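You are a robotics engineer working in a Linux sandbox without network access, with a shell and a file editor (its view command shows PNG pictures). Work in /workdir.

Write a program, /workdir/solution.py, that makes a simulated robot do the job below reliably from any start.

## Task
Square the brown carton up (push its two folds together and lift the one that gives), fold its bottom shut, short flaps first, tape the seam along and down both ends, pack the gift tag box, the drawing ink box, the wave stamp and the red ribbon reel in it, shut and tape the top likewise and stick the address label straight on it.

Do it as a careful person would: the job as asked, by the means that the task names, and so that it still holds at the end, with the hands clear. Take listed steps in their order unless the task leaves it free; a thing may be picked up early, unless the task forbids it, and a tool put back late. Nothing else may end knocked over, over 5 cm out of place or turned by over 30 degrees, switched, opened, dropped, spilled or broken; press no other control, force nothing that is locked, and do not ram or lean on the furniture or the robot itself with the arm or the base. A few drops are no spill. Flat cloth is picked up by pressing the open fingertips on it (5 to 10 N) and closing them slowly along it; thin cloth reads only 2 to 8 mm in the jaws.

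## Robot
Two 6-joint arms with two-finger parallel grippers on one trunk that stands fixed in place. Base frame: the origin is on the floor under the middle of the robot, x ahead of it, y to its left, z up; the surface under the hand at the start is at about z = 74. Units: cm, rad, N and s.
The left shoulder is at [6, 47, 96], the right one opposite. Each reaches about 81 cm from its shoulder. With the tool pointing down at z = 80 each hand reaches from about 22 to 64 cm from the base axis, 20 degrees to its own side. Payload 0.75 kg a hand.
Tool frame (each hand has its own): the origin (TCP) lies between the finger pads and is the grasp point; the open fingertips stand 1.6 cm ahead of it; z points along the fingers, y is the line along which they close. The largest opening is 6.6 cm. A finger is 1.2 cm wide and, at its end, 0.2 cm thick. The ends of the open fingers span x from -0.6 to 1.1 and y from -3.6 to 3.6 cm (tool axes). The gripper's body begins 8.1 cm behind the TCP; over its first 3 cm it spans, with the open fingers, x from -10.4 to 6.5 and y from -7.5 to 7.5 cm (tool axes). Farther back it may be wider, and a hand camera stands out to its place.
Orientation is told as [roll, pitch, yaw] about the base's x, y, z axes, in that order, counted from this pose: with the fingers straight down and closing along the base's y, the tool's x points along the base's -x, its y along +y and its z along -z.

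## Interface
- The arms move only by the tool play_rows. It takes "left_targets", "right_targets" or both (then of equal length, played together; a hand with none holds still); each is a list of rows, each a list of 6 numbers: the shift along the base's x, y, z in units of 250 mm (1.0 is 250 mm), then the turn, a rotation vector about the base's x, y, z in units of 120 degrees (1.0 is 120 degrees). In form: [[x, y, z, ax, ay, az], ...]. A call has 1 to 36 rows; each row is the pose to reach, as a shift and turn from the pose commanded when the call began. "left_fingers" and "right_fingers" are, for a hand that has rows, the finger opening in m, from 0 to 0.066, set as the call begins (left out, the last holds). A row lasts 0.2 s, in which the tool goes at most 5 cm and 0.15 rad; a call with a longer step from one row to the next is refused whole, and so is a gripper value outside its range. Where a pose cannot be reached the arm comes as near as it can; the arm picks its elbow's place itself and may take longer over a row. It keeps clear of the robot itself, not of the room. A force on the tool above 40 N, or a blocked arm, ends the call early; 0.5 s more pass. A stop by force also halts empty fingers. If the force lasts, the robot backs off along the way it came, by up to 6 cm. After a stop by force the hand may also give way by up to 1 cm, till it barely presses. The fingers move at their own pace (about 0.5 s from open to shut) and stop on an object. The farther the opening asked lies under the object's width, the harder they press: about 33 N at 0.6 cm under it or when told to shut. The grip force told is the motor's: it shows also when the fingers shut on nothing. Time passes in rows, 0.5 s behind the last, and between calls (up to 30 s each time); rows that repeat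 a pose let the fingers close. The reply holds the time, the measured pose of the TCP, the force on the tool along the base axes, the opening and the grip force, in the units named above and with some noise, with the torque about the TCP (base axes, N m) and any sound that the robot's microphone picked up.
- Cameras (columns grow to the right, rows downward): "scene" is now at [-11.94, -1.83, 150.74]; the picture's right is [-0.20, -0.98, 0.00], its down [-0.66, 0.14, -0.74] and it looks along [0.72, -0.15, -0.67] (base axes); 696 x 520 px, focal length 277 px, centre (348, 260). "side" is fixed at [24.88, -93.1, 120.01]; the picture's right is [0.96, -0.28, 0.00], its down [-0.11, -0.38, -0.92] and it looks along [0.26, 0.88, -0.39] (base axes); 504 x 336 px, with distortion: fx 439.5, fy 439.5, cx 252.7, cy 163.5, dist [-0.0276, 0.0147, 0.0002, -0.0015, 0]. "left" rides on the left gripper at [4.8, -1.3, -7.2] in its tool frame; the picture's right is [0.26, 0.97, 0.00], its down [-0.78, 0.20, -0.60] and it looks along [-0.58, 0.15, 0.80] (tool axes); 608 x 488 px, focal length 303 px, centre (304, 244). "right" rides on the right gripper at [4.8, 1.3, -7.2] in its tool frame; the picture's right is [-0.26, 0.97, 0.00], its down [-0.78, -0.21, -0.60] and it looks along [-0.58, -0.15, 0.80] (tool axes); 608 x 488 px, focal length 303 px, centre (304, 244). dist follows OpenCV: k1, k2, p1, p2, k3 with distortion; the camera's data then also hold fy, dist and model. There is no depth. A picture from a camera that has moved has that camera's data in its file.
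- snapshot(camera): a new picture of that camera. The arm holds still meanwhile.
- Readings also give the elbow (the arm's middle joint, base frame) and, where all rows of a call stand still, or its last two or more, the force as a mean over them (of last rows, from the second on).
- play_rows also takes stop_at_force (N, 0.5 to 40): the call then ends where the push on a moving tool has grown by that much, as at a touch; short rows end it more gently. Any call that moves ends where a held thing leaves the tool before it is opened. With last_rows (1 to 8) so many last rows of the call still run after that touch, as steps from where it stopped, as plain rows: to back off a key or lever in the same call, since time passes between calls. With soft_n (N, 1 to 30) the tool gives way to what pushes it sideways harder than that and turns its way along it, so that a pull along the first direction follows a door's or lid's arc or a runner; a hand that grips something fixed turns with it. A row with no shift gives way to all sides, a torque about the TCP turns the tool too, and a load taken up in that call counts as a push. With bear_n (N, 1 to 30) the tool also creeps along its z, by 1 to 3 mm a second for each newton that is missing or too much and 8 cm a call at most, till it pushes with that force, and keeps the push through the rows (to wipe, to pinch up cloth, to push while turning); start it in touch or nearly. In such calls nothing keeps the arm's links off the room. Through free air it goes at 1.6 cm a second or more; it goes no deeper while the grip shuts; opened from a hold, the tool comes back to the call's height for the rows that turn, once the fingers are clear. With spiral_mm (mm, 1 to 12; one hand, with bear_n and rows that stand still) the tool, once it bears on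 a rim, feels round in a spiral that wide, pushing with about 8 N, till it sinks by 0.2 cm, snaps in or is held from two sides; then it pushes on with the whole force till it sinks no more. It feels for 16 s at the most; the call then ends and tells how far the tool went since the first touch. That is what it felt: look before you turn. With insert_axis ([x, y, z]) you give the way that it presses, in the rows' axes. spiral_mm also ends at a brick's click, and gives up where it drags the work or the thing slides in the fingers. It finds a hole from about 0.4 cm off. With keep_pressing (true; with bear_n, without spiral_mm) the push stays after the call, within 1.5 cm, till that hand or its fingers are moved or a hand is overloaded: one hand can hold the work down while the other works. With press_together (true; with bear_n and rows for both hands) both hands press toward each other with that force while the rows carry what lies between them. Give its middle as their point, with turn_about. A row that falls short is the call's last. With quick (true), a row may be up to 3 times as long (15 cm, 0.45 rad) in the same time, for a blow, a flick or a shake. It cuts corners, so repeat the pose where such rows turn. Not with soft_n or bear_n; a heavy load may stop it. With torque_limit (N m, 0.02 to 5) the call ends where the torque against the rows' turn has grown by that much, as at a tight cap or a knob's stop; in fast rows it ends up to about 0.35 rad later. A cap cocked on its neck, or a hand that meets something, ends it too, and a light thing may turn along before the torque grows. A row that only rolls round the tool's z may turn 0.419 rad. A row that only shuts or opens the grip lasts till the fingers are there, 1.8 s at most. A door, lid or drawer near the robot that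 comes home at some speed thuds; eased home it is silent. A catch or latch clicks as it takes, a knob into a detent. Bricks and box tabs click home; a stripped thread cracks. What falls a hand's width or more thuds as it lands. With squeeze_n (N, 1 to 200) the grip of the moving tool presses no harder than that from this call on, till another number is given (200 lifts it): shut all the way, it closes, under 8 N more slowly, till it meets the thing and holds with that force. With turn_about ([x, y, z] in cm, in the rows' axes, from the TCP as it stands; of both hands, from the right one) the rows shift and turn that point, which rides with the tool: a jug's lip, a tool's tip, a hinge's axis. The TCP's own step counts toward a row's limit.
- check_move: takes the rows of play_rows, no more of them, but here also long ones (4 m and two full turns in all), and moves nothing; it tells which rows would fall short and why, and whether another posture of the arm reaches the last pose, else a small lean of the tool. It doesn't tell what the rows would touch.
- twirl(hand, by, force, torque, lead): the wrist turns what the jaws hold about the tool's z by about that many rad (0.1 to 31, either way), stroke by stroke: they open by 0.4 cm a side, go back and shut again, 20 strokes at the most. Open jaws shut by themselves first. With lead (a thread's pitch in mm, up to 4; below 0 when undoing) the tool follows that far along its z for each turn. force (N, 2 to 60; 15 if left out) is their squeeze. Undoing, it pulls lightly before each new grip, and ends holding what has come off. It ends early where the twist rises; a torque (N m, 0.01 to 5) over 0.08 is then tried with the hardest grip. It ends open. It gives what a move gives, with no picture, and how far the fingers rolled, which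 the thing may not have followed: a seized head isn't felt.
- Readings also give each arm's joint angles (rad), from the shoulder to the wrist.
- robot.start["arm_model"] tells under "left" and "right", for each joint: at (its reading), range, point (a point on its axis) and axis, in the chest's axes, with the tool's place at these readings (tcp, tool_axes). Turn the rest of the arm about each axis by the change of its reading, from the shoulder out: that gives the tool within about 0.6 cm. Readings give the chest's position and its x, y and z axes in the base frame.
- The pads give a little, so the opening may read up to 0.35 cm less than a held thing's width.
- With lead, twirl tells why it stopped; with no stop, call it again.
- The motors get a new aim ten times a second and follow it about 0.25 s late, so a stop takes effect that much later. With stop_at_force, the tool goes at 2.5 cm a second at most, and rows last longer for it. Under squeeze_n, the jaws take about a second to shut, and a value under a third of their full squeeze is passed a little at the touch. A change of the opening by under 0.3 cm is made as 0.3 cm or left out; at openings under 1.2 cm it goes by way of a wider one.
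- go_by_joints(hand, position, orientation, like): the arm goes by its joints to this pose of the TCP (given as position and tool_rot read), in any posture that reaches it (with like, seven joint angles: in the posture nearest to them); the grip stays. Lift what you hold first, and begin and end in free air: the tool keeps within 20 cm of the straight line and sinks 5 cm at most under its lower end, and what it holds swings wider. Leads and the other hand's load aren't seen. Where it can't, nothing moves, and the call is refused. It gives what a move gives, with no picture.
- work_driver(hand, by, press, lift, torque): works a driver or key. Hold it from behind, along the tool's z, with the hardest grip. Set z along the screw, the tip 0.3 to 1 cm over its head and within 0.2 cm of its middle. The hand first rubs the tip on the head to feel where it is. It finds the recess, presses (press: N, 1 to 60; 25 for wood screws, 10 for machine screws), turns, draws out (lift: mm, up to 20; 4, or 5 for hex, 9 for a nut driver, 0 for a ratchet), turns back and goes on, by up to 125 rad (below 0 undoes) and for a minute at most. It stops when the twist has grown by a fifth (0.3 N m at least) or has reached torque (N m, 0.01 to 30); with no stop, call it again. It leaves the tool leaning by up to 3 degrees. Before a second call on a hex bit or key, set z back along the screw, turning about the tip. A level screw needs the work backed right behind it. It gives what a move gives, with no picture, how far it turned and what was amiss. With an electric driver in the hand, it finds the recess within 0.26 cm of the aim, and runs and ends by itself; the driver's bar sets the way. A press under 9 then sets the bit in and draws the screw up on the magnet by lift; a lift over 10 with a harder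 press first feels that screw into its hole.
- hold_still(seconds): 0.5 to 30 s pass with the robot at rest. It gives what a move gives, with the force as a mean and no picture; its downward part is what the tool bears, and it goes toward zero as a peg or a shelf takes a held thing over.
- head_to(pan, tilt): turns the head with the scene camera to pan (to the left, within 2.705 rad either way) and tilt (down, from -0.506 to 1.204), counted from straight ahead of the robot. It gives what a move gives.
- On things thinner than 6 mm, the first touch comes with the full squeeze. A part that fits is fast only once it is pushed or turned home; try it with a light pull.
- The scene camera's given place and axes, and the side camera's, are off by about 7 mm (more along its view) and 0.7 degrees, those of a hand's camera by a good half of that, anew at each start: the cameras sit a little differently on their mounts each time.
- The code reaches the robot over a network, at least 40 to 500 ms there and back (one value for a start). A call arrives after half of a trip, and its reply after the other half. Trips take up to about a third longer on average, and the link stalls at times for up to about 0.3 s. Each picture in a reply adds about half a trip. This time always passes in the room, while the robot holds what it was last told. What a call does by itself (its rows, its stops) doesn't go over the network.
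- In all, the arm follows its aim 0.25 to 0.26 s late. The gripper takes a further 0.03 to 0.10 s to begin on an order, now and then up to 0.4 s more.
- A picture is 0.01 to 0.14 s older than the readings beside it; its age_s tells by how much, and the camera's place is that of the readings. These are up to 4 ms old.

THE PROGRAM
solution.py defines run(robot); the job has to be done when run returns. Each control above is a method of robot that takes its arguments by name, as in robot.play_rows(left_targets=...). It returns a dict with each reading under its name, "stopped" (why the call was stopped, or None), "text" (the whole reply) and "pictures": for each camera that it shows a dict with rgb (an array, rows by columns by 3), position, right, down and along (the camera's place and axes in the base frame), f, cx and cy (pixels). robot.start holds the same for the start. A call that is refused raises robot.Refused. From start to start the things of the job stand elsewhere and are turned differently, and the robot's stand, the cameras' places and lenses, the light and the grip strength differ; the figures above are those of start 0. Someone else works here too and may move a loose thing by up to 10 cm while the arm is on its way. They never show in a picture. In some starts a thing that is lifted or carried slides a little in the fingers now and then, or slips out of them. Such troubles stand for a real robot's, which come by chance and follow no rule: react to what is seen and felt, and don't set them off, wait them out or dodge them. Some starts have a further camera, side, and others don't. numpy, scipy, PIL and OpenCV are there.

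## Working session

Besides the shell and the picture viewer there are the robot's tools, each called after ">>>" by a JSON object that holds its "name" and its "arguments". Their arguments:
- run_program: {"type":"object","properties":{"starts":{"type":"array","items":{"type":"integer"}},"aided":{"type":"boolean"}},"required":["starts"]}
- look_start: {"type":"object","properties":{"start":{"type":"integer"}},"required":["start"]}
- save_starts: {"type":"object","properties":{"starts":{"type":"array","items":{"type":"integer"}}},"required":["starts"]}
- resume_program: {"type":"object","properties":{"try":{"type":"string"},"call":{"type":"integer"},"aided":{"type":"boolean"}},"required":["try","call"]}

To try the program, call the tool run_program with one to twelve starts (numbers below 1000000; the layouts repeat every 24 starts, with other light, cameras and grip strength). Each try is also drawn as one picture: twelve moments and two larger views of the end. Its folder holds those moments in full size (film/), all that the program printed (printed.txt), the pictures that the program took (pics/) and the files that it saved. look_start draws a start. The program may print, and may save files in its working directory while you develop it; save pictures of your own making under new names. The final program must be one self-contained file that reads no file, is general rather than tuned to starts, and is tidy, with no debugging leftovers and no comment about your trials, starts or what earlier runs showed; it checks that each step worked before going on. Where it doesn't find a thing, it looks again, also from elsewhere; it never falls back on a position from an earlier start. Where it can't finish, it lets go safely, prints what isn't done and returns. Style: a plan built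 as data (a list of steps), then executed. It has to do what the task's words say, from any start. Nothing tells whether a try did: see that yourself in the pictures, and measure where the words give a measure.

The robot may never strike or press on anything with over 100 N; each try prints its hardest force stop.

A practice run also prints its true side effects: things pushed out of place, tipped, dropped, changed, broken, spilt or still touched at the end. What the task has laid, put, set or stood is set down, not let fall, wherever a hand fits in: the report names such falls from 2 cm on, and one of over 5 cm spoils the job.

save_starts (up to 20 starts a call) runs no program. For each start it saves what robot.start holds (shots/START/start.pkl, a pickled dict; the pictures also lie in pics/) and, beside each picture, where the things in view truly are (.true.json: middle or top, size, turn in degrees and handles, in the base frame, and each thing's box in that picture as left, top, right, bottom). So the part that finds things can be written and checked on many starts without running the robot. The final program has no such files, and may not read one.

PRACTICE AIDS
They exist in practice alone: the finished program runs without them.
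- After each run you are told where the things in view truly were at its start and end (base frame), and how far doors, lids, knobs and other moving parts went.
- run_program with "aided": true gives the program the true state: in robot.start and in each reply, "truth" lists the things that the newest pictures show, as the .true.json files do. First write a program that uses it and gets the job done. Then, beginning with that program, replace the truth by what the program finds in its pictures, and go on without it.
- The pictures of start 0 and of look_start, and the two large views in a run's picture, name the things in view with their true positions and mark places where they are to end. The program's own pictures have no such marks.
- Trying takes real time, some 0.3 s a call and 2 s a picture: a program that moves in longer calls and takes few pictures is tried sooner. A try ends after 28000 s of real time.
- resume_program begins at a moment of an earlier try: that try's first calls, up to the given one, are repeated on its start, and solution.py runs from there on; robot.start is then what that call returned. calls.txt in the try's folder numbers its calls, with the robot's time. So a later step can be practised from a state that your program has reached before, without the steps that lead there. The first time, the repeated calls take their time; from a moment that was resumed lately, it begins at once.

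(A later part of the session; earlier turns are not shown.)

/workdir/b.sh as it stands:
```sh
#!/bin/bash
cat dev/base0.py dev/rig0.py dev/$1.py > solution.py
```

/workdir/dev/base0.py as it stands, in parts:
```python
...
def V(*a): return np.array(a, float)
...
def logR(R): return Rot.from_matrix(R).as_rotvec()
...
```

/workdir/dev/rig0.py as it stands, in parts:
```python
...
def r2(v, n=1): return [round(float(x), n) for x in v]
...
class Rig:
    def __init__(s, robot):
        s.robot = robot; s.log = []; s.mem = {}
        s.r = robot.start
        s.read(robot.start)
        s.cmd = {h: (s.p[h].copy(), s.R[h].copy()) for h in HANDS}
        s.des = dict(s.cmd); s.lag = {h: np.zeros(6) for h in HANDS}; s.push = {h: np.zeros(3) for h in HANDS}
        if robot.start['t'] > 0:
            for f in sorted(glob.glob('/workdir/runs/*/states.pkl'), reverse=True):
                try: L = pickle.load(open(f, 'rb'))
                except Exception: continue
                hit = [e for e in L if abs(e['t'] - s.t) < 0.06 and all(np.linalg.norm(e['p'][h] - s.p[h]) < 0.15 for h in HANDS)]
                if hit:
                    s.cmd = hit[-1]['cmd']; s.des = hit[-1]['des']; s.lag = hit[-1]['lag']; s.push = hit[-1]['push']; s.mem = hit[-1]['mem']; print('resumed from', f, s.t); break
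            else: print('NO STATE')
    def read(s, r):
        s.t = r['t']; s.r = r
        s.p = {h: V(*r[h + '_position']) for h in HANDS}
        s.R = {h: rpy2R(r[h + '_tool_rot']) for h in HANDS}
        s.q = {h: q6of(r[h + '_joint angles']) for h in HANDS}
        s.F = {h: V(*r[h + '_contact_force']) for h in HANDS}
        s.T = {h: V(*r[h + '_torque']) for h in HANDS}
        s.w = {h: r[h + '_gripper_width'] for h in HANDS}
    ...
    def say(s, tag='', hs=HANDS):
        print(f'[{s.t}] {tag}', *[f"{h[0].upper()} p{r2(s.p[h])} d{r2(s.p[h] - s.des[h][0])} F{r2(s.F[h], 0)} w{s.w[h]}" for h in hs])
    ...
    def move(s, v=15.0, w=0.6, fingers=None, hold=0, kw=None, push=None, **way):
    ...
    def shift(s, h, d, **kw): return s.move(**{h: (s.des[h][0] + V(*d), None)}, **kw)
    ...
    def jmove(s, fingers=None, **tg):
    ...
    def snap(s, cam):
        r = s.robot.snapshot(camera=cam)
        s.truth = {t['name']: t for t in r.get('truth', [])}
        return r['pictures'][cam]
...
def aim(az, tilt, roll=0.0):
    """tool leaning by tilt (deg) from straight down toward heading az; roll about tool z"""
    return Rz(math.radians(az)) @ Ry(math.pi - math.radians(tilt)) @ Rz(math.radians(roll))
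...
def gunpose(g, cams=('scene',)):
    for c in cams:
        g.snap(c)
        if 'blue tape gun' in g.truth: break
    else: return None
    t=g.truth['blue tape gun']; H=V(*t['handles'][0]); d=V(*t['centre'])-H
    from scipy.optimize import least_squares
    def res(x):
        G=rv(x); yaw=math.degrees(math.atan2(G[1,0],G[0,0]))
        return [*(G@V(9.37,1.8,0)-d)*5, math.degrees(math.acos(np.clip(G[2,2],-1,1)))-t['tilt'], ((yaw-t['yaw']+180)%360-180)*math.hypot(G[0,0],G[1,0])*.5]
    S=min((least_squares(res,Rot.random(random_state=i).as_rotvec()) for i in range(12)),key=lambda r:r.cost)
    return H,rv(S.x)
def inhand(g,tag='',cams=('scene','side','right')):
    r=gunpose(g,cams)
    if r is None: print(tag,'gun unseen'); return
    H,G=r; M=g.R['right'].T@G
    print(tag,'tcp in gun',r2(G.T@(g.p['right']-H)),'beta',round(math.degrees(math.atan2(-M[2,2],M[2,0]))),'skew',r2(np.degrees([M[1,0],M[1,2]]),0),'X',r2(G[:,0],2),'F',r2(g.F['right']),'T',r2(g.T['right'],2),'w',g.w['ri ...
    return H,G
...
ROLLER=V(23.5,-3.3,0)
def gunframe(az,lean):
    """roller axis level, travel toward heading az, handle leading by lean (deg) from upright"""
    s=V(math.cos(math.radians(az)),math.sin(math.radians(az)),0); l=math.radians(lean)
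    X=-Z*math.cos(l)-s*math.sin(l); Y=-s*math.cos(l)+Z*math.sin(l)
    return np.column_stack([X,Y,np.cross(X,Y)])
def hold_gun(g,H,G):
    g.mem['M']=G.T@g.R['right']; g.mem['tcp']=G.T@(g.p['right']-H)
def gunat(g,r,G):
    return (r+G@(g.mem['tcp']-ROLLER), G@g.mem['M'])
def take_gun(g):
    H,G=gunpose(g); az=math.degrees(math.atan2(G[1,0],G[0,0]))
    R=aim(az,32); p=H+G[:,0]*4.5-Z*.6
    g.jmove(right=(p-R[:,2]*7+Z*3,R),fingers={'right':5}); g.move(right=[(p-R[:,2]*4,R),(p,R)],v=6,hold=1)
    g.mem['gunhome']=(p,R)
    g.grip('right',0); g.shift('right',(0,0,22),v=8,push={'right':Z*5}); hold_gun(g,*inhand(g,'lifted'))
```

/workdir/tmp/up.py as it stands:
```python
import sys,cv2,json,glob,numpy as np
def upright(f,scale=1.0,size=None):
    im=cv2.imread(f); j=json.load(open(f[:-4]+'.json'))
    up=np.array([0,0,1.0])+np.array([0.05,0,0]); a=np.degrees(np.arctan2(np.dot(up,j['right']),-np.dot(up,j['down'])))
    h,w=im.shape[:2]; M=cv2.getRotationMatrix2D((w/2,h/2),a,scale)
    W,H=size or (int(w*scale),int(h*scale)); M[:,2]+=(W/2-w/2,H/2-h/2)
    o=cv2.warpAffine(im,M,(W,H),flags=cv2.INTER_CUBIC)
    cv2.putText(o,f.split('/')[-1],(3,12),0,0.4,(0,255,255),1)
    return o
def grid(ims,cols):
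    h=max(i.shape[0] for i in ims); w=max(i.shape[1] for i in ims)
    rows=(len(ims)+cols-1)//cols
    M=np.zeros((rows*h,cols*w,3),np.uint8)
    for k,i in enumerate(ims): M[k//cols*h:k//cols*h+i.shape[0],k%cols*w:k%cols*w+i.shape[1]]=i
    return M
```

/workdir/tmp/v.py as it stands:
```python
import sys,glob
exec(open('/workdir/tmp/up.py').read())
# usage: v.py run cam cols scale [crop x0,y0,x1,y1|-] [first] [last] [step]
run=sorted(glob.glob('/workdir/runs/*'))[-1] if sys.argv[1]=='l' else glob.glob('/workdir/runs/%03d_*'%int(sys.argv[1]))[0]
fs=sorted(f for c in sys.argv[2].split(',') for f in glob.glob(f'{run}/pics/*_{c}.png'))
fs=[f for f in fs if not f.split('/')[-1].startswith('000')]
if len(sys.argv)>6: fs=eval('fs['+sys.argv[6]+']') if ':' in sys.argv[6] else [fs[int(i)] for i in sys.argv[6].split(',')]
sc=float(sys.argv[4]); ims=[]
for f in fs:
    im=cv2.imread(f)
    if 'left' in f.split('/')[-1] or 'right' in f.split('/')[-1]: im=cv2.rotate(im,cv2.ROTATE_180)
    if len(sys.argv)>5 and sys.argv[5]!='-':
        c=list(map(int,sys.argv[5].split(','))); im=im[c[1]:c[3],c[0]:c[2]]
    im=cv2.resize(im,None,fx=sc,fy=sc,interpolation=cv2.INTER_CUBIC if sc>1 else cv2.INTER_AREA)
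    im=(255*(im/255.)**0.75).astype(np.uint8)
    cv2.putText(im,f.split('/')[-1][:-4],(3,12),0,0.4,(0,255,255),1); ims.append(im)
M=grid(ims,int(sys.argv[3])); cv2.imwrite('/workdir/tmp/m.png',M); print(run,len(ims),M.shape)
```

>>> {"name": "resume_program", "arguments": {"try": "010_start3", "call": 29, "aided": true}}

```text
start 3: the program ran to its end; ended at 70 s after 35 calls; force stops 0; side effects: tape gun is still touched; picture: runs/018_start3/film.png
truly, at the start (base frame, cm): brown carton middle [44.0, -13.2, 74.2], turned -66.0 degrees; gift tag box middle [34.9, 10.6, 75.5], turned -77.0 degrees; brown carton inside top [39.9, -15.0, 81.3], turned -66.0 degrees; drawing ink box middle [36.0, 21.9, 76.7], turned 27.0 degrees; wave stamp middle [53.1, 9.3, 75.3], turned -143.0 degrees; red ribbon reel middle [55.3, 19.8, 75.2], turned -104.0 degrees; address label middle [64.1, 14.3, 81.5], turned -85.0 degrees; brown carton left bottom flap middle [35.2, -13.8, 74.8], turned to 0.0 degrees (shut 90.0, open 0.0); brown carton left wall middle [42.8, -10.5, 74.8], turned to 2.0 degrees (shut 90.0, open 0.0); brown carton front bottom flap middle [36.1, -16.7, 74.2], turned to 0.0 degrees (shut 90.0, open 0.0); brown carton left top flap middle [50.3, -7.1, 74.8], turned to 0.0 degrees (shut 90.0, open 0.0); brown carton front top flap middle [51.9, -9.7, 74.2], turned to 0.0 degrees (shut 90.0, open 0.0); brown carton back bottom flap middle [41.7, -29.5, 75.1], turned to 0.0 degrees (shut 90.0, open 0.0); brown carton back wall middle [49.6, -26.0, 75.1], turned to 178.0 degrees (shut 90.0, open 0.0); brown carton back top flap middle [57.5, -22.6, 75.1], turned to 0.0 degrees (shut 90.0, open 0.0); blue tape gun middle [54.5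, -46.7, 76.9], turned 22.0 degrees
truly, at the end (base frame, cm): brown carton middle [44.0, -13.2, 74.2], turned -66.0 degrees; gift tag box middle [34.9, 10.6, 75.5], turned -77.0 degrees; brown carton inside top [39.9, -15.0, 81.3], turned -66.0 degrees; drawing ink box middle [36.0, 21.9, 76.7], turned 27.0 degrees; wave stamp middle [53.1, 9.3, 75.3], turned -143.0 degrees; red ribbon reel middle [55.3, 19.8, 75.2], turned -104.0 degrees; address label middle [64.1, 14.3, 81.5], turned -85.0 degrees; blue tape gun middle [54.6, -47.9, 86.0], turned 170.0 degrees; brown carton right wall middle [50.8, -28.8, 74.4], turned to 2.0 degrees (shut 90.0, open 0.0); brown carton back wall middle [49.6, -26.0, 75.1], turned to 178.0 degrees (shut 90.0, open 0.0); brown carton right top flap middle [58.4, -25.5, 74.4], turned to -0.0 degrees (shut 90.0, open 0.0); brown carton back bottom flap middle [41.7, -29.5, 75.1], turned to 0.0 degrees (shut 90.0, open 0.0); brown carton back top flap middle [57.5, -22.6, 75.1], turned to 0.0 degrees (shut 90.0, open 0.0); brown carton left top flap middle [50.3, -7.1, 74.8], turned to 0.0 degrees (shut 90.0, open 0.0); brown carton left wall middle [42.8, -10.5, 74.8], turned to 2.0 degrees (shut 90.0, open 0.0); brown carton front top flap middle [51.9, -9.7, 74.2], turned to 0.0 degrees (shut 90.0, open 0.0)
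truly, parts that move: brown carton left bottom flap turns from 90 (shut) to 0 (open) degrees: 0 at the start, 0 to 0 on the way, 0 at the end; brown carton left wall turns from 90 (shut) to 0 (open) degrees: 2 at the start, 2 to 2 on the way, 2 at the end; brown carton front bottom flap turns from 90 (shut) to 0 (open) degrees: 0 at the start, 0 to 0 on the way, 0 at the end; brown carton left top flap turns from 90 (shut) to 0 (open) degrees: 0 at the start, 0 to 0 on the way, 0 at the end; brown carton front top flap turns from 90 (shut) to 0 (open) degrees: 0 at the start, 0 to 0 on the way, 0 at the end; brown carton back bottom flap turns from 90 (shut) to 0 (open) degrees: 0 at the start, 0 to 0 on the way, 0 at the end; brown carton back wall turns from 90 (shut) to 0 (open) degrees: 178 at the start, 178 to 178 on the way, 178 at the end; brown carton back top flap turns from 90 (shut) to 0 (open) degrees: 0 at the start, 0 to 0 on the way, 0 at the end
resumed from /workdir/runs/010_start3/states.pkl 37.4
lifted tcp in gun [4.5, -0.3, -0.5] beta 53 skew [1.0, 1.0] X [0.92, 0.38, -0.09] F [0.8, -0.6, -6.9] T [-0.2, 0.13, -0.06] w 2.18
upright tcp in gun [4.0, 0.5, -0.5] beta 56 skew [-1.0, 4.0] X [0.21, -0.08, -0.97] F [-4.8, 2.6, -3.9] T [-0.09, 0.14, -0.09] w 2.18
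no ik left [ 43.35 -20.3   89.58]
near tcp in gun [4.1, 0.6, -0.5] beta 56 skew [-1.0, 4.0] X [0.25, -0.03, -0.97] F [0.6, -0.1, -2.0] T [0.07, 0.24, 0.17] w 2.18
    roller [54.9, -47.4, 76.7] lag [-0.0, 0.2, 0.5]
down tcp in gun [4.1, 0.7, -0.4] beta 56 skew [-1.0, 3.0] X [0.25, -0.04, -0.97] F [0.8, -0.9, 2.9] T [-0.07, 0.28, 0.12] w 2.18
    roller [54.6, -47.4, 75.2] lag [-0.1, 0.1, -0.0]
go1 tcp in gun [4.1, 0.9, 0.5] beta -56 skew [21.0, -6.0] X [0.6, -0.09, -0.79] F [4.9, -2.5, -0.8] T [-0.03, 0.06, 0.13] w 2.18
    roller [64.6, -49.1, 82.1] lag [-0.1, 0.1, -0.1]
go2 tcp in gun [4.1, 0.7, -0.4] beta 56 skew [-1.0, 1.0] X [0.26, -0.04, -0.96] F [5.0, -2.0, -1.5] T [-0.06, 0.04, 0.12] w 2.18
    roller [47.0, -46.2, 75.2] lag [-0.0, 0.0, -0.1]
go3 tcp in gun [4.1, 0.8, 0.5] beta -56 skew [20.0, -7.0] X [0.59, -0.09, -0.8] F [4.3, -2.1, -1.7] T [-0.01, 0.08, 0.09] w 2.18
    roller [56.6, -47.8, 81.9] lag [-0.1, 0.0, -0.1]
lift tcp in gun [4.1, 0.7, -0.5] beta 56 skew [-1.0, 3.0] X [0.25, -0.03, -0.97] F [5.3, -2.7, -6.5] T [-0.02, 0.08, -0.17] w 2.18
    roller [40.9, -45.0, 78.3] lag [0.1, 0.1, 0.1]
lean0 tcp in gun [4.0, 0.5, -0.6] beta 57 skew [-1.0, 2.0] X [0.0, -0.0, -1.0] F [-3.6, 1.9, -3.7] T [0.03, 0.0, -0.14] w 2.18
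    roller [41.5, -45.4, 78.5] lag [0.2, 0.1, 0.3]
lean-20 tcp in gun [3.8, 0.2, -0.5] beta 57 skew [-1.0, 2.0] X [-0.34, 0.05, -0.94] F [-5.0, 2.2, -4.2] T [0.05, -0.14, -0.09] w 2.18
    roller [41.5, -45.4, 78.4] lag [0.0, 0.2, 0.5]
lean-40 tcp in gun [3.9, -0.1, -0.5] beta 57 skew [-1.0, -0.0] X [-0.62, 0.11, -0.78] F [-8.0, 2.8, -3.0] T [-0.1, -0.14, -0.12] w 2.18
    roller [42.0, -45.4, 78.1] lag [0.1, 0.0, 0.7]
```

```bash
cd /workdir; python3 tmp/v.py 18 scene 3 2.2 380,120,580,290 3:12
```

```text
/workdir/runs/018_start3 9 (1122, 1320, 3)
```

View /workdir/tmp/m.png

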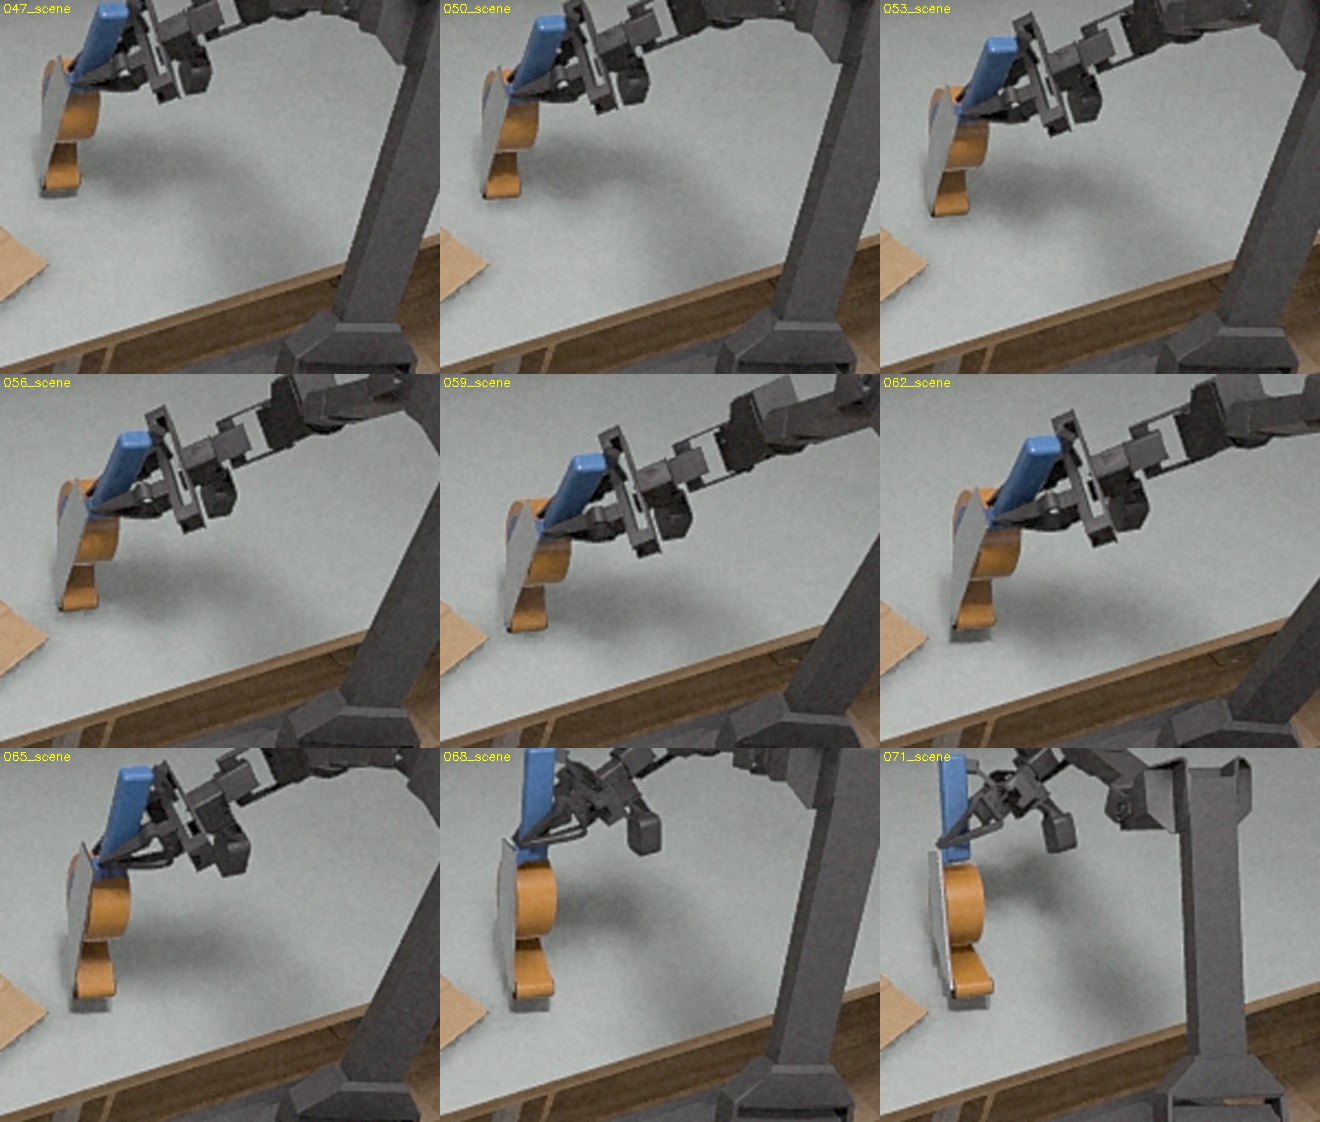

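```bash
cd /workdir; python3 - <<'E'
s=open('dev/rig0.py').read()
s=s.replace("    S=min((least_squares(res,Rot.random(random_state=i).as_rotvec()) for i in range(12)),key=lambda r:r.cost)\n","""    S=min((least_squares(res,Rot.random(random_state=i).as_rotvec()) for i in range(12)),key=lambda r:r.cost)
    if 'M' in g.mem and t['tilt']>3: S=least_squares(res,logR(g.R['right']@g.mem['M'].T))
""")
open('dev/rig0.py','w').write(s)
E
cat > dev/e1.py <<'E'
def run(robot):
    g=Rig(robot)
    take_gun(g)
    az=195; s=V(math.cos(math.radians(az)),math.sin(math.radians(az)),0)
    r=V(55.5,-25,76.4)
    G=gunframe(az,25)
    RL=aim(-55,48); pl=V(44,-10,76.0)
    g.jmove(right=gunat(g,r+Z*6,G),left=(pl+Z*5,RL),fingers={'left':6}); hold_gun(g,*inhand(g,'upright'))
    g.move(left=(pl,RL),v=4); g.move(left=(pl,RL),push={'left':-Z*12},hold=4); g.say('pin')
    def st(tag):
        H,G=inhand(g,tag); print('    roller',r2(H+G@ROLLER),'lag',r2(g.p['right']-g.des['right'][0]),g.truth.get('brown carton back wall',{}).get('centre')); g.snap('side')
    g.move(right=gunat(g,r+Z*1,G),v=5)
    g.move(right=gunat(g,r,G),v=2,push={'right':-Z*4},hold=3); st('down')
    for i in (1,2,3):
        g.move(right=gunat(g,r+s*4*i,G),v=4); st(f'go{i}')
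    g.move(right=gunat(g,r+s*14+Z*2,G),v=3,push={'right':Z*5}); st('lift')
    for l in (0,-20,-40):
        G=gunframe(az,l); g.move(right=gunat(g,r+s*14+Z*2,G),v=5); st(f'lean{l}')
E
./b.sh e1
```

```text
(no output)
```

>>> {"name": "resume_program", "arguments": {"try": "010_start3", "call": 29, "aided": true}}

```text
start 3: the program crashed; ended at 70 s after 32 calls; force stops 0; side effects: carton left is still touched; tape gun is still touched; picture: runs/019_start3/film.png
truly, at the start (base frame, cm): brown carton middle [44.0, -13.2, 74.2], turned -66.0 degrees; gift tag box middle [34.9, 10.6, 75.5], turned -77.0 degrees; brown carton inside top [39.9, -15.0, 81.3], turned -66.0 degrees; drawing ink box middle [36.0, 21.9, 76.7], turned 27.0 degrees; wave stamp middle [53.1, 9.3, 75.3], turned -143.0 degrees; red ribbon reel middle [55.3, 19.8, 75.2], turned -104.0 degrees; address label middle [64.1, 14.3, 81.5], turned -85.0 degrees; brown carton left bottom flap middle [35.2, -13.8, 74.8], turned to 0.0 degrees (shut 90.0, open 0.0); brown carton left wall middle [42.8, -10.5, 74.8], turned to 2.0 degrees (shut 90.0, open 0.0); brown carton front bottom flap middle [36.1, -16.7, 74.2], turned to 0.0 degrees (shut 90.0, open 0.0); brown carton left top flap middle [50.3, -7.1, 74.8], turned to 0.0 degrees (shut 90.0, open 0.0); brown carton front top flap middle [51.9, -9.7, 74.2], turned to 0.0 degrees (shut 90.0, open 0.0); brown carton back bottom flap middle [41.7, -29.5, 75.1], turned to 0.0 degrees (shut 90.0, open 0.0); brown carton back wall middle [49.6, -26.0, 75.1], turned to 178.0 degrees (shut 90.0, open 0.0); brown carton back top flap middle [57.5, -22.6, 75.1], turned to 0.0 degrees (shut 90.0, open 0.0); blue tape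 gun middle [54.5, -46.7, 76.9], turned 22.0 degrees
truly, at the end (base frame, cm): brown carton middle [44.1, -13.4, 74.2], turned -66.0 degrees; gift tag box middle [34.9, 10.6, 75.5], turned -77.0 degrees; brown carton inside top [40.0, -15.2, 81.3], turned -66.0 degrees; drawing ink box middle [36.0, 21.9, 76.7], turned 27.0 degrees; wave stamp middle [53.1, 9.3, 75.3], turned -143.0 degrees; red ribbon reel middle [55.3, 19.8, 75.2], turned -104.0 degrees; address label middle [64.1, 14.3, 81.5], turned -85.0 degrees; brown carton left wall middle [42.9, -10.7, 74.8], turned to 2.0 degrees (shut 90.0, open 0.0); brown carton left top flap middle [50.4, -7.4, 74.8], turned to 0.0 degrees (shut 90.0, open 0.0); blue tape gun middle [51.8, -26.0, 90.3], turned -165.0 degrees; brown carton front top flap middle [52.0, -10.0, 74.2], turned to 0.1 degrees (shut 90.0, open 0.0); brown carton left bottom flap middle [35.3, -14.0, 74.8], turned to 0.0 degrees (shut 90.0, open 0.0); brown carton front bottom flap middle [36.2, -16.9, 74.2], turned to 0.1 degrees (shut 90.0, open 0.0); brown carton back wall middle [49.7, -26.2, 75.0], turned to 178.0 degrees (shut 90.0, open 0.0); brown carton back top flap middle [57.6, -22.7, 75.0], turned to 0.4 degrees (shut 90.0, open 0.0); brown carton back bottom flap middle [41.8, -29.7, 75.0], turned to 0.4 degrees (shut 90.0, open 0.0)
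truly, parts that move: brown carton left bottom flap turns from 90 (shut) to 0 (open) degrees: 0 at the start, 0 to 0 on the way, 0 at the end; brown carton left wall turns from 90 (shut) to 0 (open) degrees: 2 at the start, 2 to 2 on the way, 2 at the end; brown carton front bottom flap turns from 90 (shut) to 0 (open) degrees: 0 at the start, 0 to 0.1 on the way, 0.1 at the end; brown carton left top flap turns from 90 (shut) to 0 (open) degrees: 0 at the start, 0 to 0 on the way, 0 at the end; brown carton front top flap turns from 90 (shut) to 0 (open) degrees: 0 at the start, 0 to 0.1 on the way, 0.1 at the end; brown carton back bottom flap turns from 90 (shut) to 0 (open) degrees: 0 at the start, 0 to 0.4 on the way, 0.4 at the end; brown carton back wall turns from 90 (shut) to 0 (open) degrees: 178 at the start, 178 to 178 on the way, 178 at the end; brown carton back top flap turns from 90 (shut) to 0 (open) degrees: 0 at the start, 0 to 0.5 on the way, 0.4 at the end
91] F [-1.2, -0.4, 7.2] T [0.2, -0.12, 0.07] w 2.18
    roller [55.2, -24.8, 76.3] lag [-0.2, 0.1, -0.2] [49.7, -26.2, 75.0]
go1 tcp in gun [4.2, 0.7, -0.4] beta 56 skew [-1.0, 2.0] X [0.43, 0.11, -0.9] F [6.6, 1.0, 0.8] T [0.15, -0.24, 0.08] w 2.18
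    roller [51.9, -26.0, 76.4] lag [-0.1, 0.1, -0.3] [49.7, -26.2, 75.0]
go2 tcp in gun [4.3, 0.8, -0.4] beta 56 skew [-1.0, 3.0] X [0.43, 0.12, -0.89] F [4.9, 0.5, 1.6] T [0.2, -0.28, 0.13] w 2.18
    roller [48.0, -27.1, 76.4] lag [-0.0, 0.0, -0.3] [49.7, -26.2, 75.0]
go3 tcp in gun [4.3, 0.8, -0.4] beta 55 skew [-1.0, 3.0] X [0.42, 0.12, -0.9] F [4.2, 1.2, -1.2] T [0.07, -0.2, -0.09] w 2.18
    roller [43.9, -28.3, 76.4] lag [0.0, -0.1, -0.3] [49.7, -26.2, 75.0]
lift tcp in gun [4.2, 0.8, -0.5] beta 56 skew [-1.0, 2.0] X [0.4, 0.12, -0.91] F [5.7, 1.8, -5.8] T [-0.08, 0.11, -0.13] w 2.18
    roller [41.6, -28.3, 78.7] lag [0.1, 0.1, 0.3] [49.7, -26.2, 75.0]
lean0 tcp in gun [3.8, 0.4, -0.6] beta 57 skew [-0.0, 1.0] X [0.02, 0.01, -1.0] F [-5.4, -0.7, -3.1] T [0.03, 0.01, -0.13] w 2.18
    roller [42.6, -28.5, 78.8] lag [0.1, 0.1, 0.6] [49.7, -26.2, 75.0]
lean-20 tcp in gun [3.9, 0.1, -0.6] beta 57 skew [-1.0, 1.0] X [-0.31, -0.08, -0.95] F [-7.9, 0.1, -4.6] T [0.05, -0.07, -0.1] w 2.18
    roller [42.7, -28.4, 78.6] lag [-0.1, 0.1, 0.7] [49.7, -26.2, 75.0]
Traceback (most recent call last):
  File "solution.py", line 286, in run
    G=gunframe(az,l); g.move(right=gunat(g,r+s*14+Z*2,G),v=5); st(f'lean{l}')
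                      ~~~~~~^^^^^^^^^^^^^^^^^^^^^^^^^^^^^^^^^
  File "solution.py", line 177, in move
    return s.rows(P, fingers, push, **(kw or {}))
           ~~~~~~^^^^^^^^^^^^^^^^^^^^^^^^^^^^^^^^
  File "solution.py", line 131, in rows
    C = {h: s.aim_for(h, L + [L[-1]] * (n - len(L)), s.push[h], V(*(push or {}).get(h, s.push[h]))) for h, L in P.items()}
            ~~~~~~~~~^^^^^^^^^^^^^^^^^^^^^^^^^^^^^^^^^^^^^^^^^^^^^^^^^^^^^^^^^^^^^^^^^^^^^^^^^^^^^^
  File "solution.py", line 123, in aim_for
    if q is None or margin(q) < 0 and margin(q) < margin(q0) - 1e-6: raise RuntimeError(f'unreachable {h} {r2(p)} {q}')
                                                                     ^^^^^^^^^^^^^^^^^^^^^^^^^^^^^^^^^^^^^^^^^^^^^^^^^^
RuntimeError: unreachable right [56.2, -24.4, 91.5] None
```

```bash
cd /workdir; python3 tmp/v.py 19 scene 4 2.0 310,130,480,310 2:10
```

```text
/workdir/runs/019_start3 8 (720, 1360, 3)
```

View /workdir/tmp/m.png

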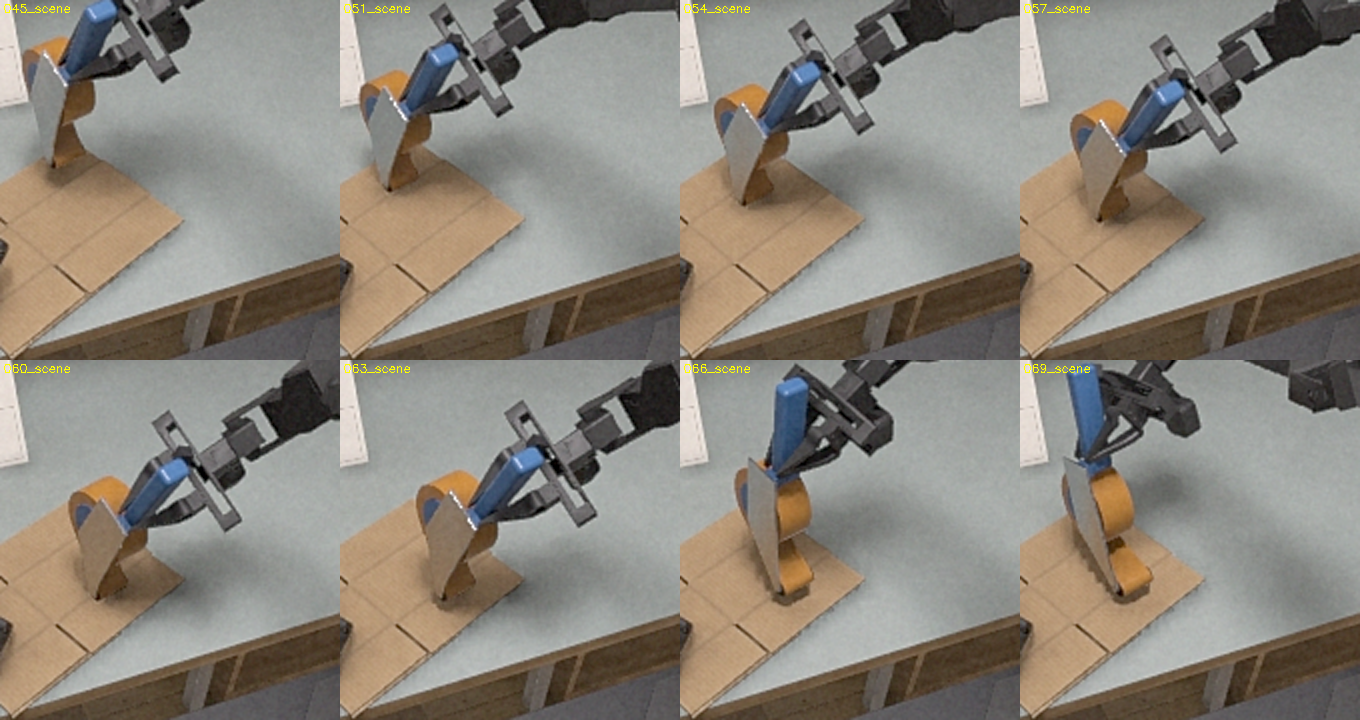

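```bash
cd /workdir; python3 tmp/v.py 19 side 4 2.6 170,70,300,200 0:7
```

```text
/workdir/runs/019_start3 7 (676, 1352, 3)
```

View /workdir/tmp/m.png

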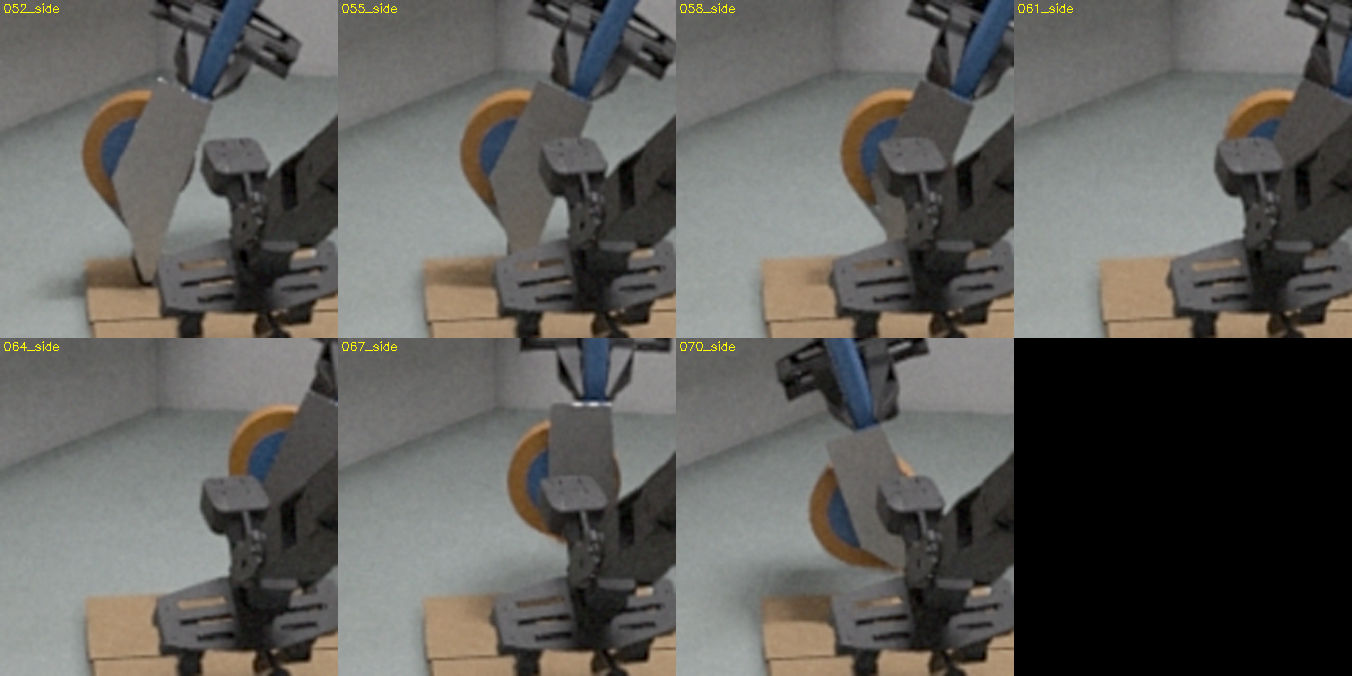

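```bash
cd /workdir; python3 - <<'E'
import cv2,numpy as np
def cr(f,x0,y0,x1,y1,s):
    im=cv2.rotate(cv2.imread(f),cv2.ROTATE_180)[y0:y1,x0:x1]
    im=cv2.resize(im,None,fx=s,fy=s,interpolation=cv2.INTER_CUBIC); return (255*(im/255.)**0.55).astype(np.uint8)
p='runs/004_start9/pics/'
a=cr(p+'014_right.png',290,160,430,290,4); b=cr(p+'019_right.png',195,150,335,280,4); c=cr(p+'024_right.png',290,185,430,315,4)
cv2.imwrite('tmp/m.png',np.hstack([a,b,c]))
E
```

```text
(no output)
```

View /workdir/tmp/m.png

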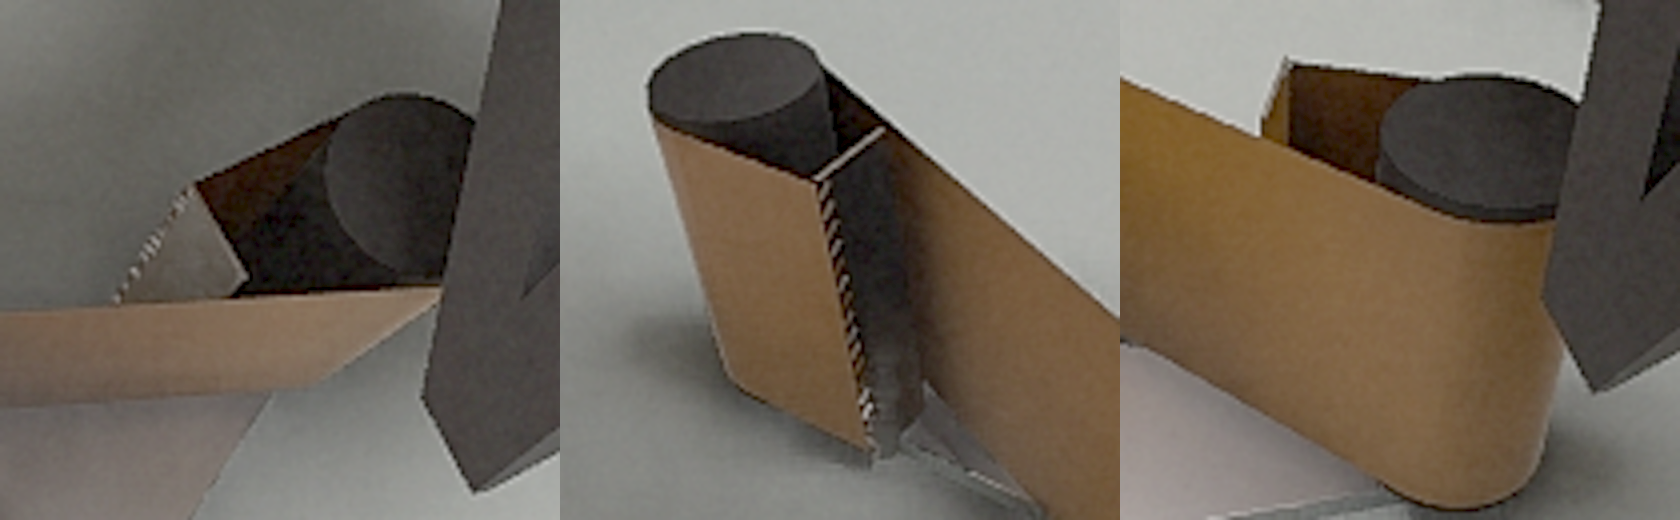

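```bash
cd /workdir; python3 - <<'E'
import json,numpy as np,glob,math
p='runs/004_start9/pics/'
T=json.load(open(glob.glob('shots/9/pics/*scene.true.json')[0])); T=T if isinstance(T,list) else T['things']
g=[t for t in T if 'gun' in t['name']][0]; print(g)
H=np.array(g['handles'][0]); a=math.radians(g['yaw']); G=np.array([[math.cos(a),-math.sin(a),0],[math.sin(a),math.cos(a),0],[0,0,1]])
def bp(f,u,v,z):
    c=json.load(open(p+f+'.json')); u=607-u; v=487-v
    d=np.array(c['along'])+np.array(c['right'])*(u-304)/303.3+np.array(c['down'])*(v-244)/303.3
    o=np.array(c['position']); return np.round(G.T@(o+d*(z-o[2])/d[2]-H),2)
print(json.load(open(p+'014_right.json')))
for z in (79.4,):
  for n,(x,y) in dict(roller=(410,188),rtop=(410,95),rbot=(410,280),edge=(192,183),back=(247,278),tail0=(360,103),in0=(0,315),in1=(440,285)).items(): print('014',n,bp('014_right',290+x/4,160+y/4,z))
  print('hub',bp('014_right',(1035-912)/.75,290/.75,79.8))
  for n,(x,y) in dict(roller=(735,77),l=(648,88),r=(822,65),edge=(820,180),back=(885,130),tail0=(665,122),in1=(825,65),in0=(1120,315)).items(): print('019',n,bp('019_right',195+(x-560)/4,150+y/4,z))
  for n,(x,y) in dict(roller=(1488,140),edge=(1288,62),back=(1262,122),tail0=(1450,80),in1=(1440,208),in0=(1120,76)).items(): print('024',n,bp('024_right',290+(x-1120)/4,185+y/4,z))
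E
```

```text
{'name': 'blue tape gun', 'centre': [51.4, -49.3, 76.9], 'size': [30.7, 12.5, 5.8], 'yaw': 5.0, 'tilt': 0, 'foot_top_z': [74.0, 79.8], 'handles': [[42.2, -51.8, 76.9]], 'box': [527, 234, 587, 323]}
{'position': [57.98, -50.07, 92.18], 'right': [-0.472, 0.8693, -0.1463], 'down': [0.8278, 0.4941, 0.2656], 'along': [0.3031, 0.0042, -0.953], 'f': 303.3, 'cx': 304.0, 'cy': 244.0, 'age_s': 0.022}
014 roller [23.46 -3.14  2.5 ]
014 rtop [24.63 -2.75  2.5 ]
014 rbot [22.36 -3.52  2.5 ]
014 edge [22.3  -0.72  2.5 ]
014 back [21.5  -1.73  2.5 ]
014 tail0 [24.23 -2.21  2.5 ]
014 in0 [19.85  0.65  2.5 ]
014 in1 [22.46 -3.88  2.5 ]
hub [12.74  2.45  2.9 ]
019 roller [23.86 -3.34  2.5 ]
019 l [25.04 -3.18  2.5 ]
019 r [22.66 -3.52  2.5 ]
019 edge [22.54 -0.65  2.5 ]
019 back [21.76 -1.7   2.5 ]
019 tail0 [24.67 -2.25  2.5 ]
019 in1 [22.62 -3.52  2.5 ]
019 in0 [19.24  2.26  2.5 ]
024 roller [23.37 -3.05  2.5 ]
024 edge [22.05 -0.77  2.5 ]
024 back [21.28 -1.72  2.5 ]
024 tail0 [23.58 -1.9   2.5 ]
024 in1 [22.33 -3.81  2.5 ]
024 in0 [20.12 -0.19  2.5 ]
```

```bash
cd /workdir; tail -n 3 runs/019_start3/calls.txt; sed -i 's/^ROLLER=.*/ROLLER=V(23.5,-3.2,0)/' dev/rig0.py; cat > dev/e1.py <<'E'
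def run(robot):
    g=Rig(robot)
    az=180; s=V(math.cos(math.radians(az)),math.sin(math.radians(az)),0)
    def away():
        g.shift('right',(0,0,4),v=5,push={'right':Z*5}); g.say('up',['right']); g.snap('side')
        g.move(right=gunat(g,V(45,-42,84),gunframe(az,20)),v=8); g.say('away',['right']); g.snap('scene'); g.snap('side')
    away()
    def st(tag):
        H,G=inhand(g,tag); print('    roller',r2(H+G@ROLLER),'tilt',g.truth['blue tape gun']['tilt'])
    r=V(54,-29,76.4); G=gunframe(az,50)
    g.move(right=[gunat(g,r+Z*5,G),gunat(g,r+Z*1,G)],v=8); hold_gun(g,*gunpose(g))
    g.move(right=gunat(g,r,G),v=2,push={'right':-Z*12},hold=8); st('down')
    g.move(right=gunat(g,r+s*9,G),v=2); st('go')
    away()
E
./b.sh e1
```

```text
59 70.0 s play_rows
60 70.1 s snapshot
61 70.2 s snapshot
```

>>> {"name": "resume_program", "arguments": {"try": "019_start3", "call": 58, "aided": true}}

```text
start 3: the program crashed; ended at 70 s after 2 calls; force stops 0; side effects: carton left is still touched; tape gun is still touched; picture: runs/020_start3/film.png
truly, at the start (base frame, cm): brown carton middle [44.0, -13.2, 74.2], turned -66.0 degrees; gift tag box middle [34.9, 10.6, 75.5], turned -77.0 degrees; brown carton inside top [39.9, -15.0, 81.3], turned -66.0 degrees; drawing ink box middle [36.0, 21.9, 76.7], turned 27.0 degrees; wave stamp middle [53.1, 9.3, 75.3], turned -143.0 degrees; red ribbon reel middle [55.3, 19.8, 75.2], turned -104.0 degrees; address label middle [64.1, 14.3, 81.5], turned -85.0 degrees; brown carton left bottom flap middle [35.2, -13.8, 74.8], turned to 0.0 degrees (shut 90.0, open 0.0); brown carton left wall middle [42.8, -10.5, 74.8], turned to 2.0 degrees (shut 90.0, open 0.0); brown carton front bottom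 flap middle [36.1, -16.7, 74.2], turned to 0.0 degrees (shut 90.0, open 0.0); brown carton left top flap middle [50.3, -7.1, 74.8], turned to 0.0 degrees (shut 90.0, open 0.0); brown carton front top flap middle [51.9, -9.7, 74.2], turned to 0.0 degrees (shut 90.0, open 0.0); brown carton back bottom flap middle [41.7, -29.5, 75.1], turned to 0.0 degrees (shut 90.0, open 0.0); brown carton back wall middle [49.6, -26.0, 75.1], turned to 178.0 degrees (shut 90.0, open 0.0); brown carton back top flap middle [57.5, -22.6, 75.1], turned to 0.0 degrees (shut 90.0, open 0.0); blue tape gun middle [54.5, -46.7, 76.9], turned 22.0 degrees
truly, at the end (base frame, cm): brown carton middle [44.1, -13.4, 74.2], turned -66.0 degrees; gift tag box middle [34.9, 10.6, 75.5], turned -77.0 degrees; brown carton inside top [40.0, -15.2, 81.3], turned -66.0 degrees; drawing ink box middle [36.0, 21.9, 76.7], turned 27.0 degrees; wave stamp middle [53.1, 9.3, 75.3], turned -143.0 degrees; red ribbon reel middle [55.3, 19.8, 75.2], turned -104.0 degrees; address label middle [64.1, 14.3, 81.5], turned -85.0 degrees; brown carton left wall middle [42.9, -10.7, 74.8], turned to 2.0 degrees (shut 90.0, open 0.0); brown carton left top flap middle [50.4, -7.4, 74.8], turned to 0.0 degrees (shut 90.0, open 0.0); blue tape gun middle [47.7, -26.9, 97.8], turned 43.0 degrees; brown carton front top flap middle [52.0, -9.9, 74.2], turned to 0.1 degrees (shut 90.0, open 0.0); brown carton left bottom flap middle [35.3, -14.0, 74.8], turned to 0.0 degrees (shut 90.0, open 0.0); brown carton front bottom flap middle [36.2, -16.9, 74.2], turned to 0.1 degrees (shut 90.0, open 0.0); brown carton back wall middle [49.7, -26.2, 75.0], turned to 178.0 degrees (shut 90.0, open 0.0); brown carton back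 top flap middle [57.6, -22.7, 75.0], turned to 0.4 degrees (shut 90.0, open 0.0); brown carton back bottom flap middle [41.8, -29.7, 75.0], turned to 0.4 degrees (shut 90.0, open 0.0)
truly, parts that move: brown carton left bottom flap turns from 90 (shut) to 0 (open) degrees: 0 at the start, 0 to 0 on the way, 0 at the end; brown carton left wall turns from 90 (shut) to 0 (open) degrees: 2 at the start, 2 to 2 on the way, 2 at the end; brown carton front bottom flap turns from 90 (shut) to 0 (open) degrees: 0 at the start, 0 to 0.1 on the way, 0.1 at the end; brown carton left top flap turns from 90 (shut) to 0 (open) degrees: 0 at the start, 0 to 0 on the way, 0 at the end; brown carton front top flap turns from 90 (shut) to 0 (open) degrees: 0 at the start, 0 to 0.1 on the way, 0.1 at the end; brown carton back bottom flap turns from 90 (shut) to 0 (open) degrees: 0 at the start, 0 to 0.4 on the way, 0.4 at the end; brown carton back wall turns from 90 (shut) to 0 (open) degrees: 178 at the start, 178 to 178 on the way, 178 at the end; brown carton back top flap turns from 90 (shut) to 0 (open) degrees: 0 at the start, 0 to 0.5 on the way, 0.4 at the end
NO STATE
[69.5] up R p[46.1, -26.9, 103.3] d[0.3, 0.2, 0.7] F[1.0, 1.0, -7.0] w2.18
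Traceback (most recent call last):
  File "solution.py", line 275, in run
    away()
    ~~~~^^
  File "solution.py", line 274, in away
    g.move(right=gunat(g,V(45,-42,84),gunframe(az,20)),v=8); g.say('away',['right']); g.snap('scene'); g.snap('side')
                 ~~~~~^^^^^^^^^^^^^^^^^^^^^^^^^^^^^^^^
  File "solution.py", line 262, in gunat
    return (r+G@(g.mem['tcp']-ROLLER), G@g.mem['M'])
                 ~~~~~^^^^^^^
KeyError: 'tcp'
```

```bash
cd /workdir; sed -i "s/abs(e\['t'\] - s.t) < 0.06 and/-2.5 < e['t'] - s.t < 0.06 and/" dev/rig0.py; rm -f runs/020_start3/states.pkl; ./b.sh e1
```

```text
(no output)
```

>>> {"name": "resume_program", "arguments": {"try": "019_start3", "call": 58, "aided": true}}

```text
start 3: the program ran to its end; ended at 88 s after 16 calls; force stops 0; side effects: carton left is still touched; tape gun is still touched; picture: runs/021_start3/film.png
truly, at the start (base frame, cm): brown carton middle [44.0, -13.2, 74.2], turned -66.0 degrees; gift tag box middle [34.9, 10.6, 75.5], turned -77.0 degrees; brown carton inside top [39.9, -15.0, 81.3], turned -66.0 degrees; drawing ink box middle [36.0, 21.9, 76.7], turned 27.0 degrees; wave stamp middle [53.1, 9.3, 75.3], turned -143.0 degrees; red ribbon reel middle [55.3, 19.8, 75.2], turned -104.0 degrees; address label middle [64.1, 14.3, 81.5], turned -85.0 degrees; brown carton left bottom flap middle [35.2, -13.8, 74.8], turned to 0.0 degrees (shut 90.0, open 0.0); brown carton left wall middle [42.8, -10.5, 74.8], turned to 2.0 degrees (shut 90.0, open 0.0); brown carton front bottom flap middle [36.1, -16.7, 74.2], turned to 0.0 degrees (shut 90.0, open 0.0); brown carton left top flap middle [50.3, -7.1, 74.8], turned to 0.0 degrees (shut 90.0, open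 0.0); brown carton front top flap middle [51.9, -9.7, 74.2], turned to 0.0 degrees (shut 90.0, open 0.0); brown carton back bottom flap middle [41.7, -29.5, 75.1], turned to 0.0 degrees (shut 90.0, open 0.0); brown carton back wall middle [49.6, -26.0, 75.1], turned to 178.0 degrees (shut 90.0, open 0.0); brown carton back top flap middle [57.5, -22.6, 75.1], turned to 0.0 degrees (shut 90.0, open 0.0); blue tape gun middle [54.5, -46.7, 76.9], turned 22.0 degrees
truly, at the end (base frame, cm): brown carton middle [44.1, -13.4, 74.2], turned -66.0 degrees; gift tag box middle [34.9, 10.6, 75.5], turned -77.0 degrees; brown carton inside top [40.0, -15.2, 81.3], turned -66.0 degrees; drawing ink box middle [36.0, 21.9, 76.7], turned 27.0 degrees; wave stamp middle [53.1, 9.3, 75.3], turned -143.0 degrees; red ribbon reel middle [55.3, 19.8, 75.2], turned -104.0 degrees; address label middle [64.1, 14.3, 81.5], turned -85.0 degrees; brown carton left wall middle [42.9, -10.7, 74.8], turned to 2.0 degrees (shut 90.0, open 0.0); brown carton left top flap middle [50.4, -7.4, 74.8], turned to 0.0 degrees (shut 90.0, open 0.0); blue tape gun middle [45.3, -42.5, 98.8], turned 0.0 degrees; brown carton front top flap middle [52.0, -10.0, 74.2], turned to 0.1 degrees (shut 90.0, open 0.0); brown carton left bottom flap middle [35.3, -14.0, 74.8], turned to 0.0 degrees (shut 90.0, open 0.0); brown carton front bottom flap middle [36.2, -16.9, 74.2], turned to 0.1 degrees (shut 90.0, open 0.0); brown carton back wall middle [49.7, -26.2, 75.0], turned to 178.0 degrees (shut 90.0, open 0.0); brown carton back top flap middle [57.6, -22.8, 75.0], turned to 0.4 degrees (shut 90.0, open 0.0); brown carton back bottom flap middle [41.8, -29.7, 75.0], turned to 0.4 degrees (shut 90.0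, open 0.0)
truly, parts that move: brown carton left bottom flap turns from 90 (shut) to 0 (open) degrees: 0 at the start, 0 to 0 on the way, 0 at the end; brown carton left wall turns from 90 (shut) to 0 (open) degrees: 2 at the start, 2 to 2 on the way, 2 at the end; brown carton front bottom flap turns from 90 (shut) to 0 (open) degrees: 0 at the start, 0 to 0.1 on the way, 0.1 at the end; brown carton left top flap turns from 90 (shut) to 0 (open) degrees: 0 at the start, 0 to 0 on the way, 0 at the end; brown carton front top flap turns from 90 (shut) to 0 (open) degrees: 0 at the start, 0 to 0.1 on the way, 0.1 at the end; brown carton back bottom flap turns from 90 (shut) to 0 (open) degrees: 0 at the start, 0 to 0.4 on the way, 0.4 at the end; brown carton back wall turns from 90 (shut) to 0 (open) degrees: 178 at the start, 178 to 178 on the way, 178 at the end; brown carton back top flap turns from 90 (shut) to 0 (open) degrees: 0 at the start, 0 to 0.4 on the way, 0.4 at the end
resumed from /workdir/runs/019_start3/states.pkl 68.1
[69.5] up R p[45.7, -27.1, 102.0] d[0.1, 0.1, 0.0] F[1.0, 1.0, -7.0] w2.18
[72.1] away R p[42.0, -41.7, 103.7] d[0.1, -0.1, 0.0] F[6.0, -2.0, -5.0] w2.18
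down tcp in gun [5.0, 0.8, -0.2] beta 54 skew [2.0, 3.0] X [0.81, 0.01, -0.59] F [-0.2, -0.3, 6.1] T [0.15, -0.79, 0.15] w 2.18
    roller [54.0, -29.2, 76.4] tilt 87
go tcp in gun [5.0, 0.8, -0.3] beta 54 skew [4.0, 3.0] X [0.81, -0.01, -0.58] F [4.1, 0.2, -1.1] T [-0.05, -0.36, 0.04] w 2.21
    roller [45.3, -29.7, 76.5] tilt 87
[85.3] up R p[33.2, -28.8, 96.0] d[-0.0, 0.1, 0.4] F[2.0, 0.0, -8.0] w2.18
[88.1] away R p[42.4, -41.8, 103.3] d[-0.1, -0.0, 0.2] F[-4.0, 3.0, -5.0] w2.18
```

```bash
cd /workdir; python3 tmp/v.py 21 scene 2 3.0 290,150,510,320 0,-1
```

```text
/workdir/runs/021_start3 2 (510, 1320, 3)
```

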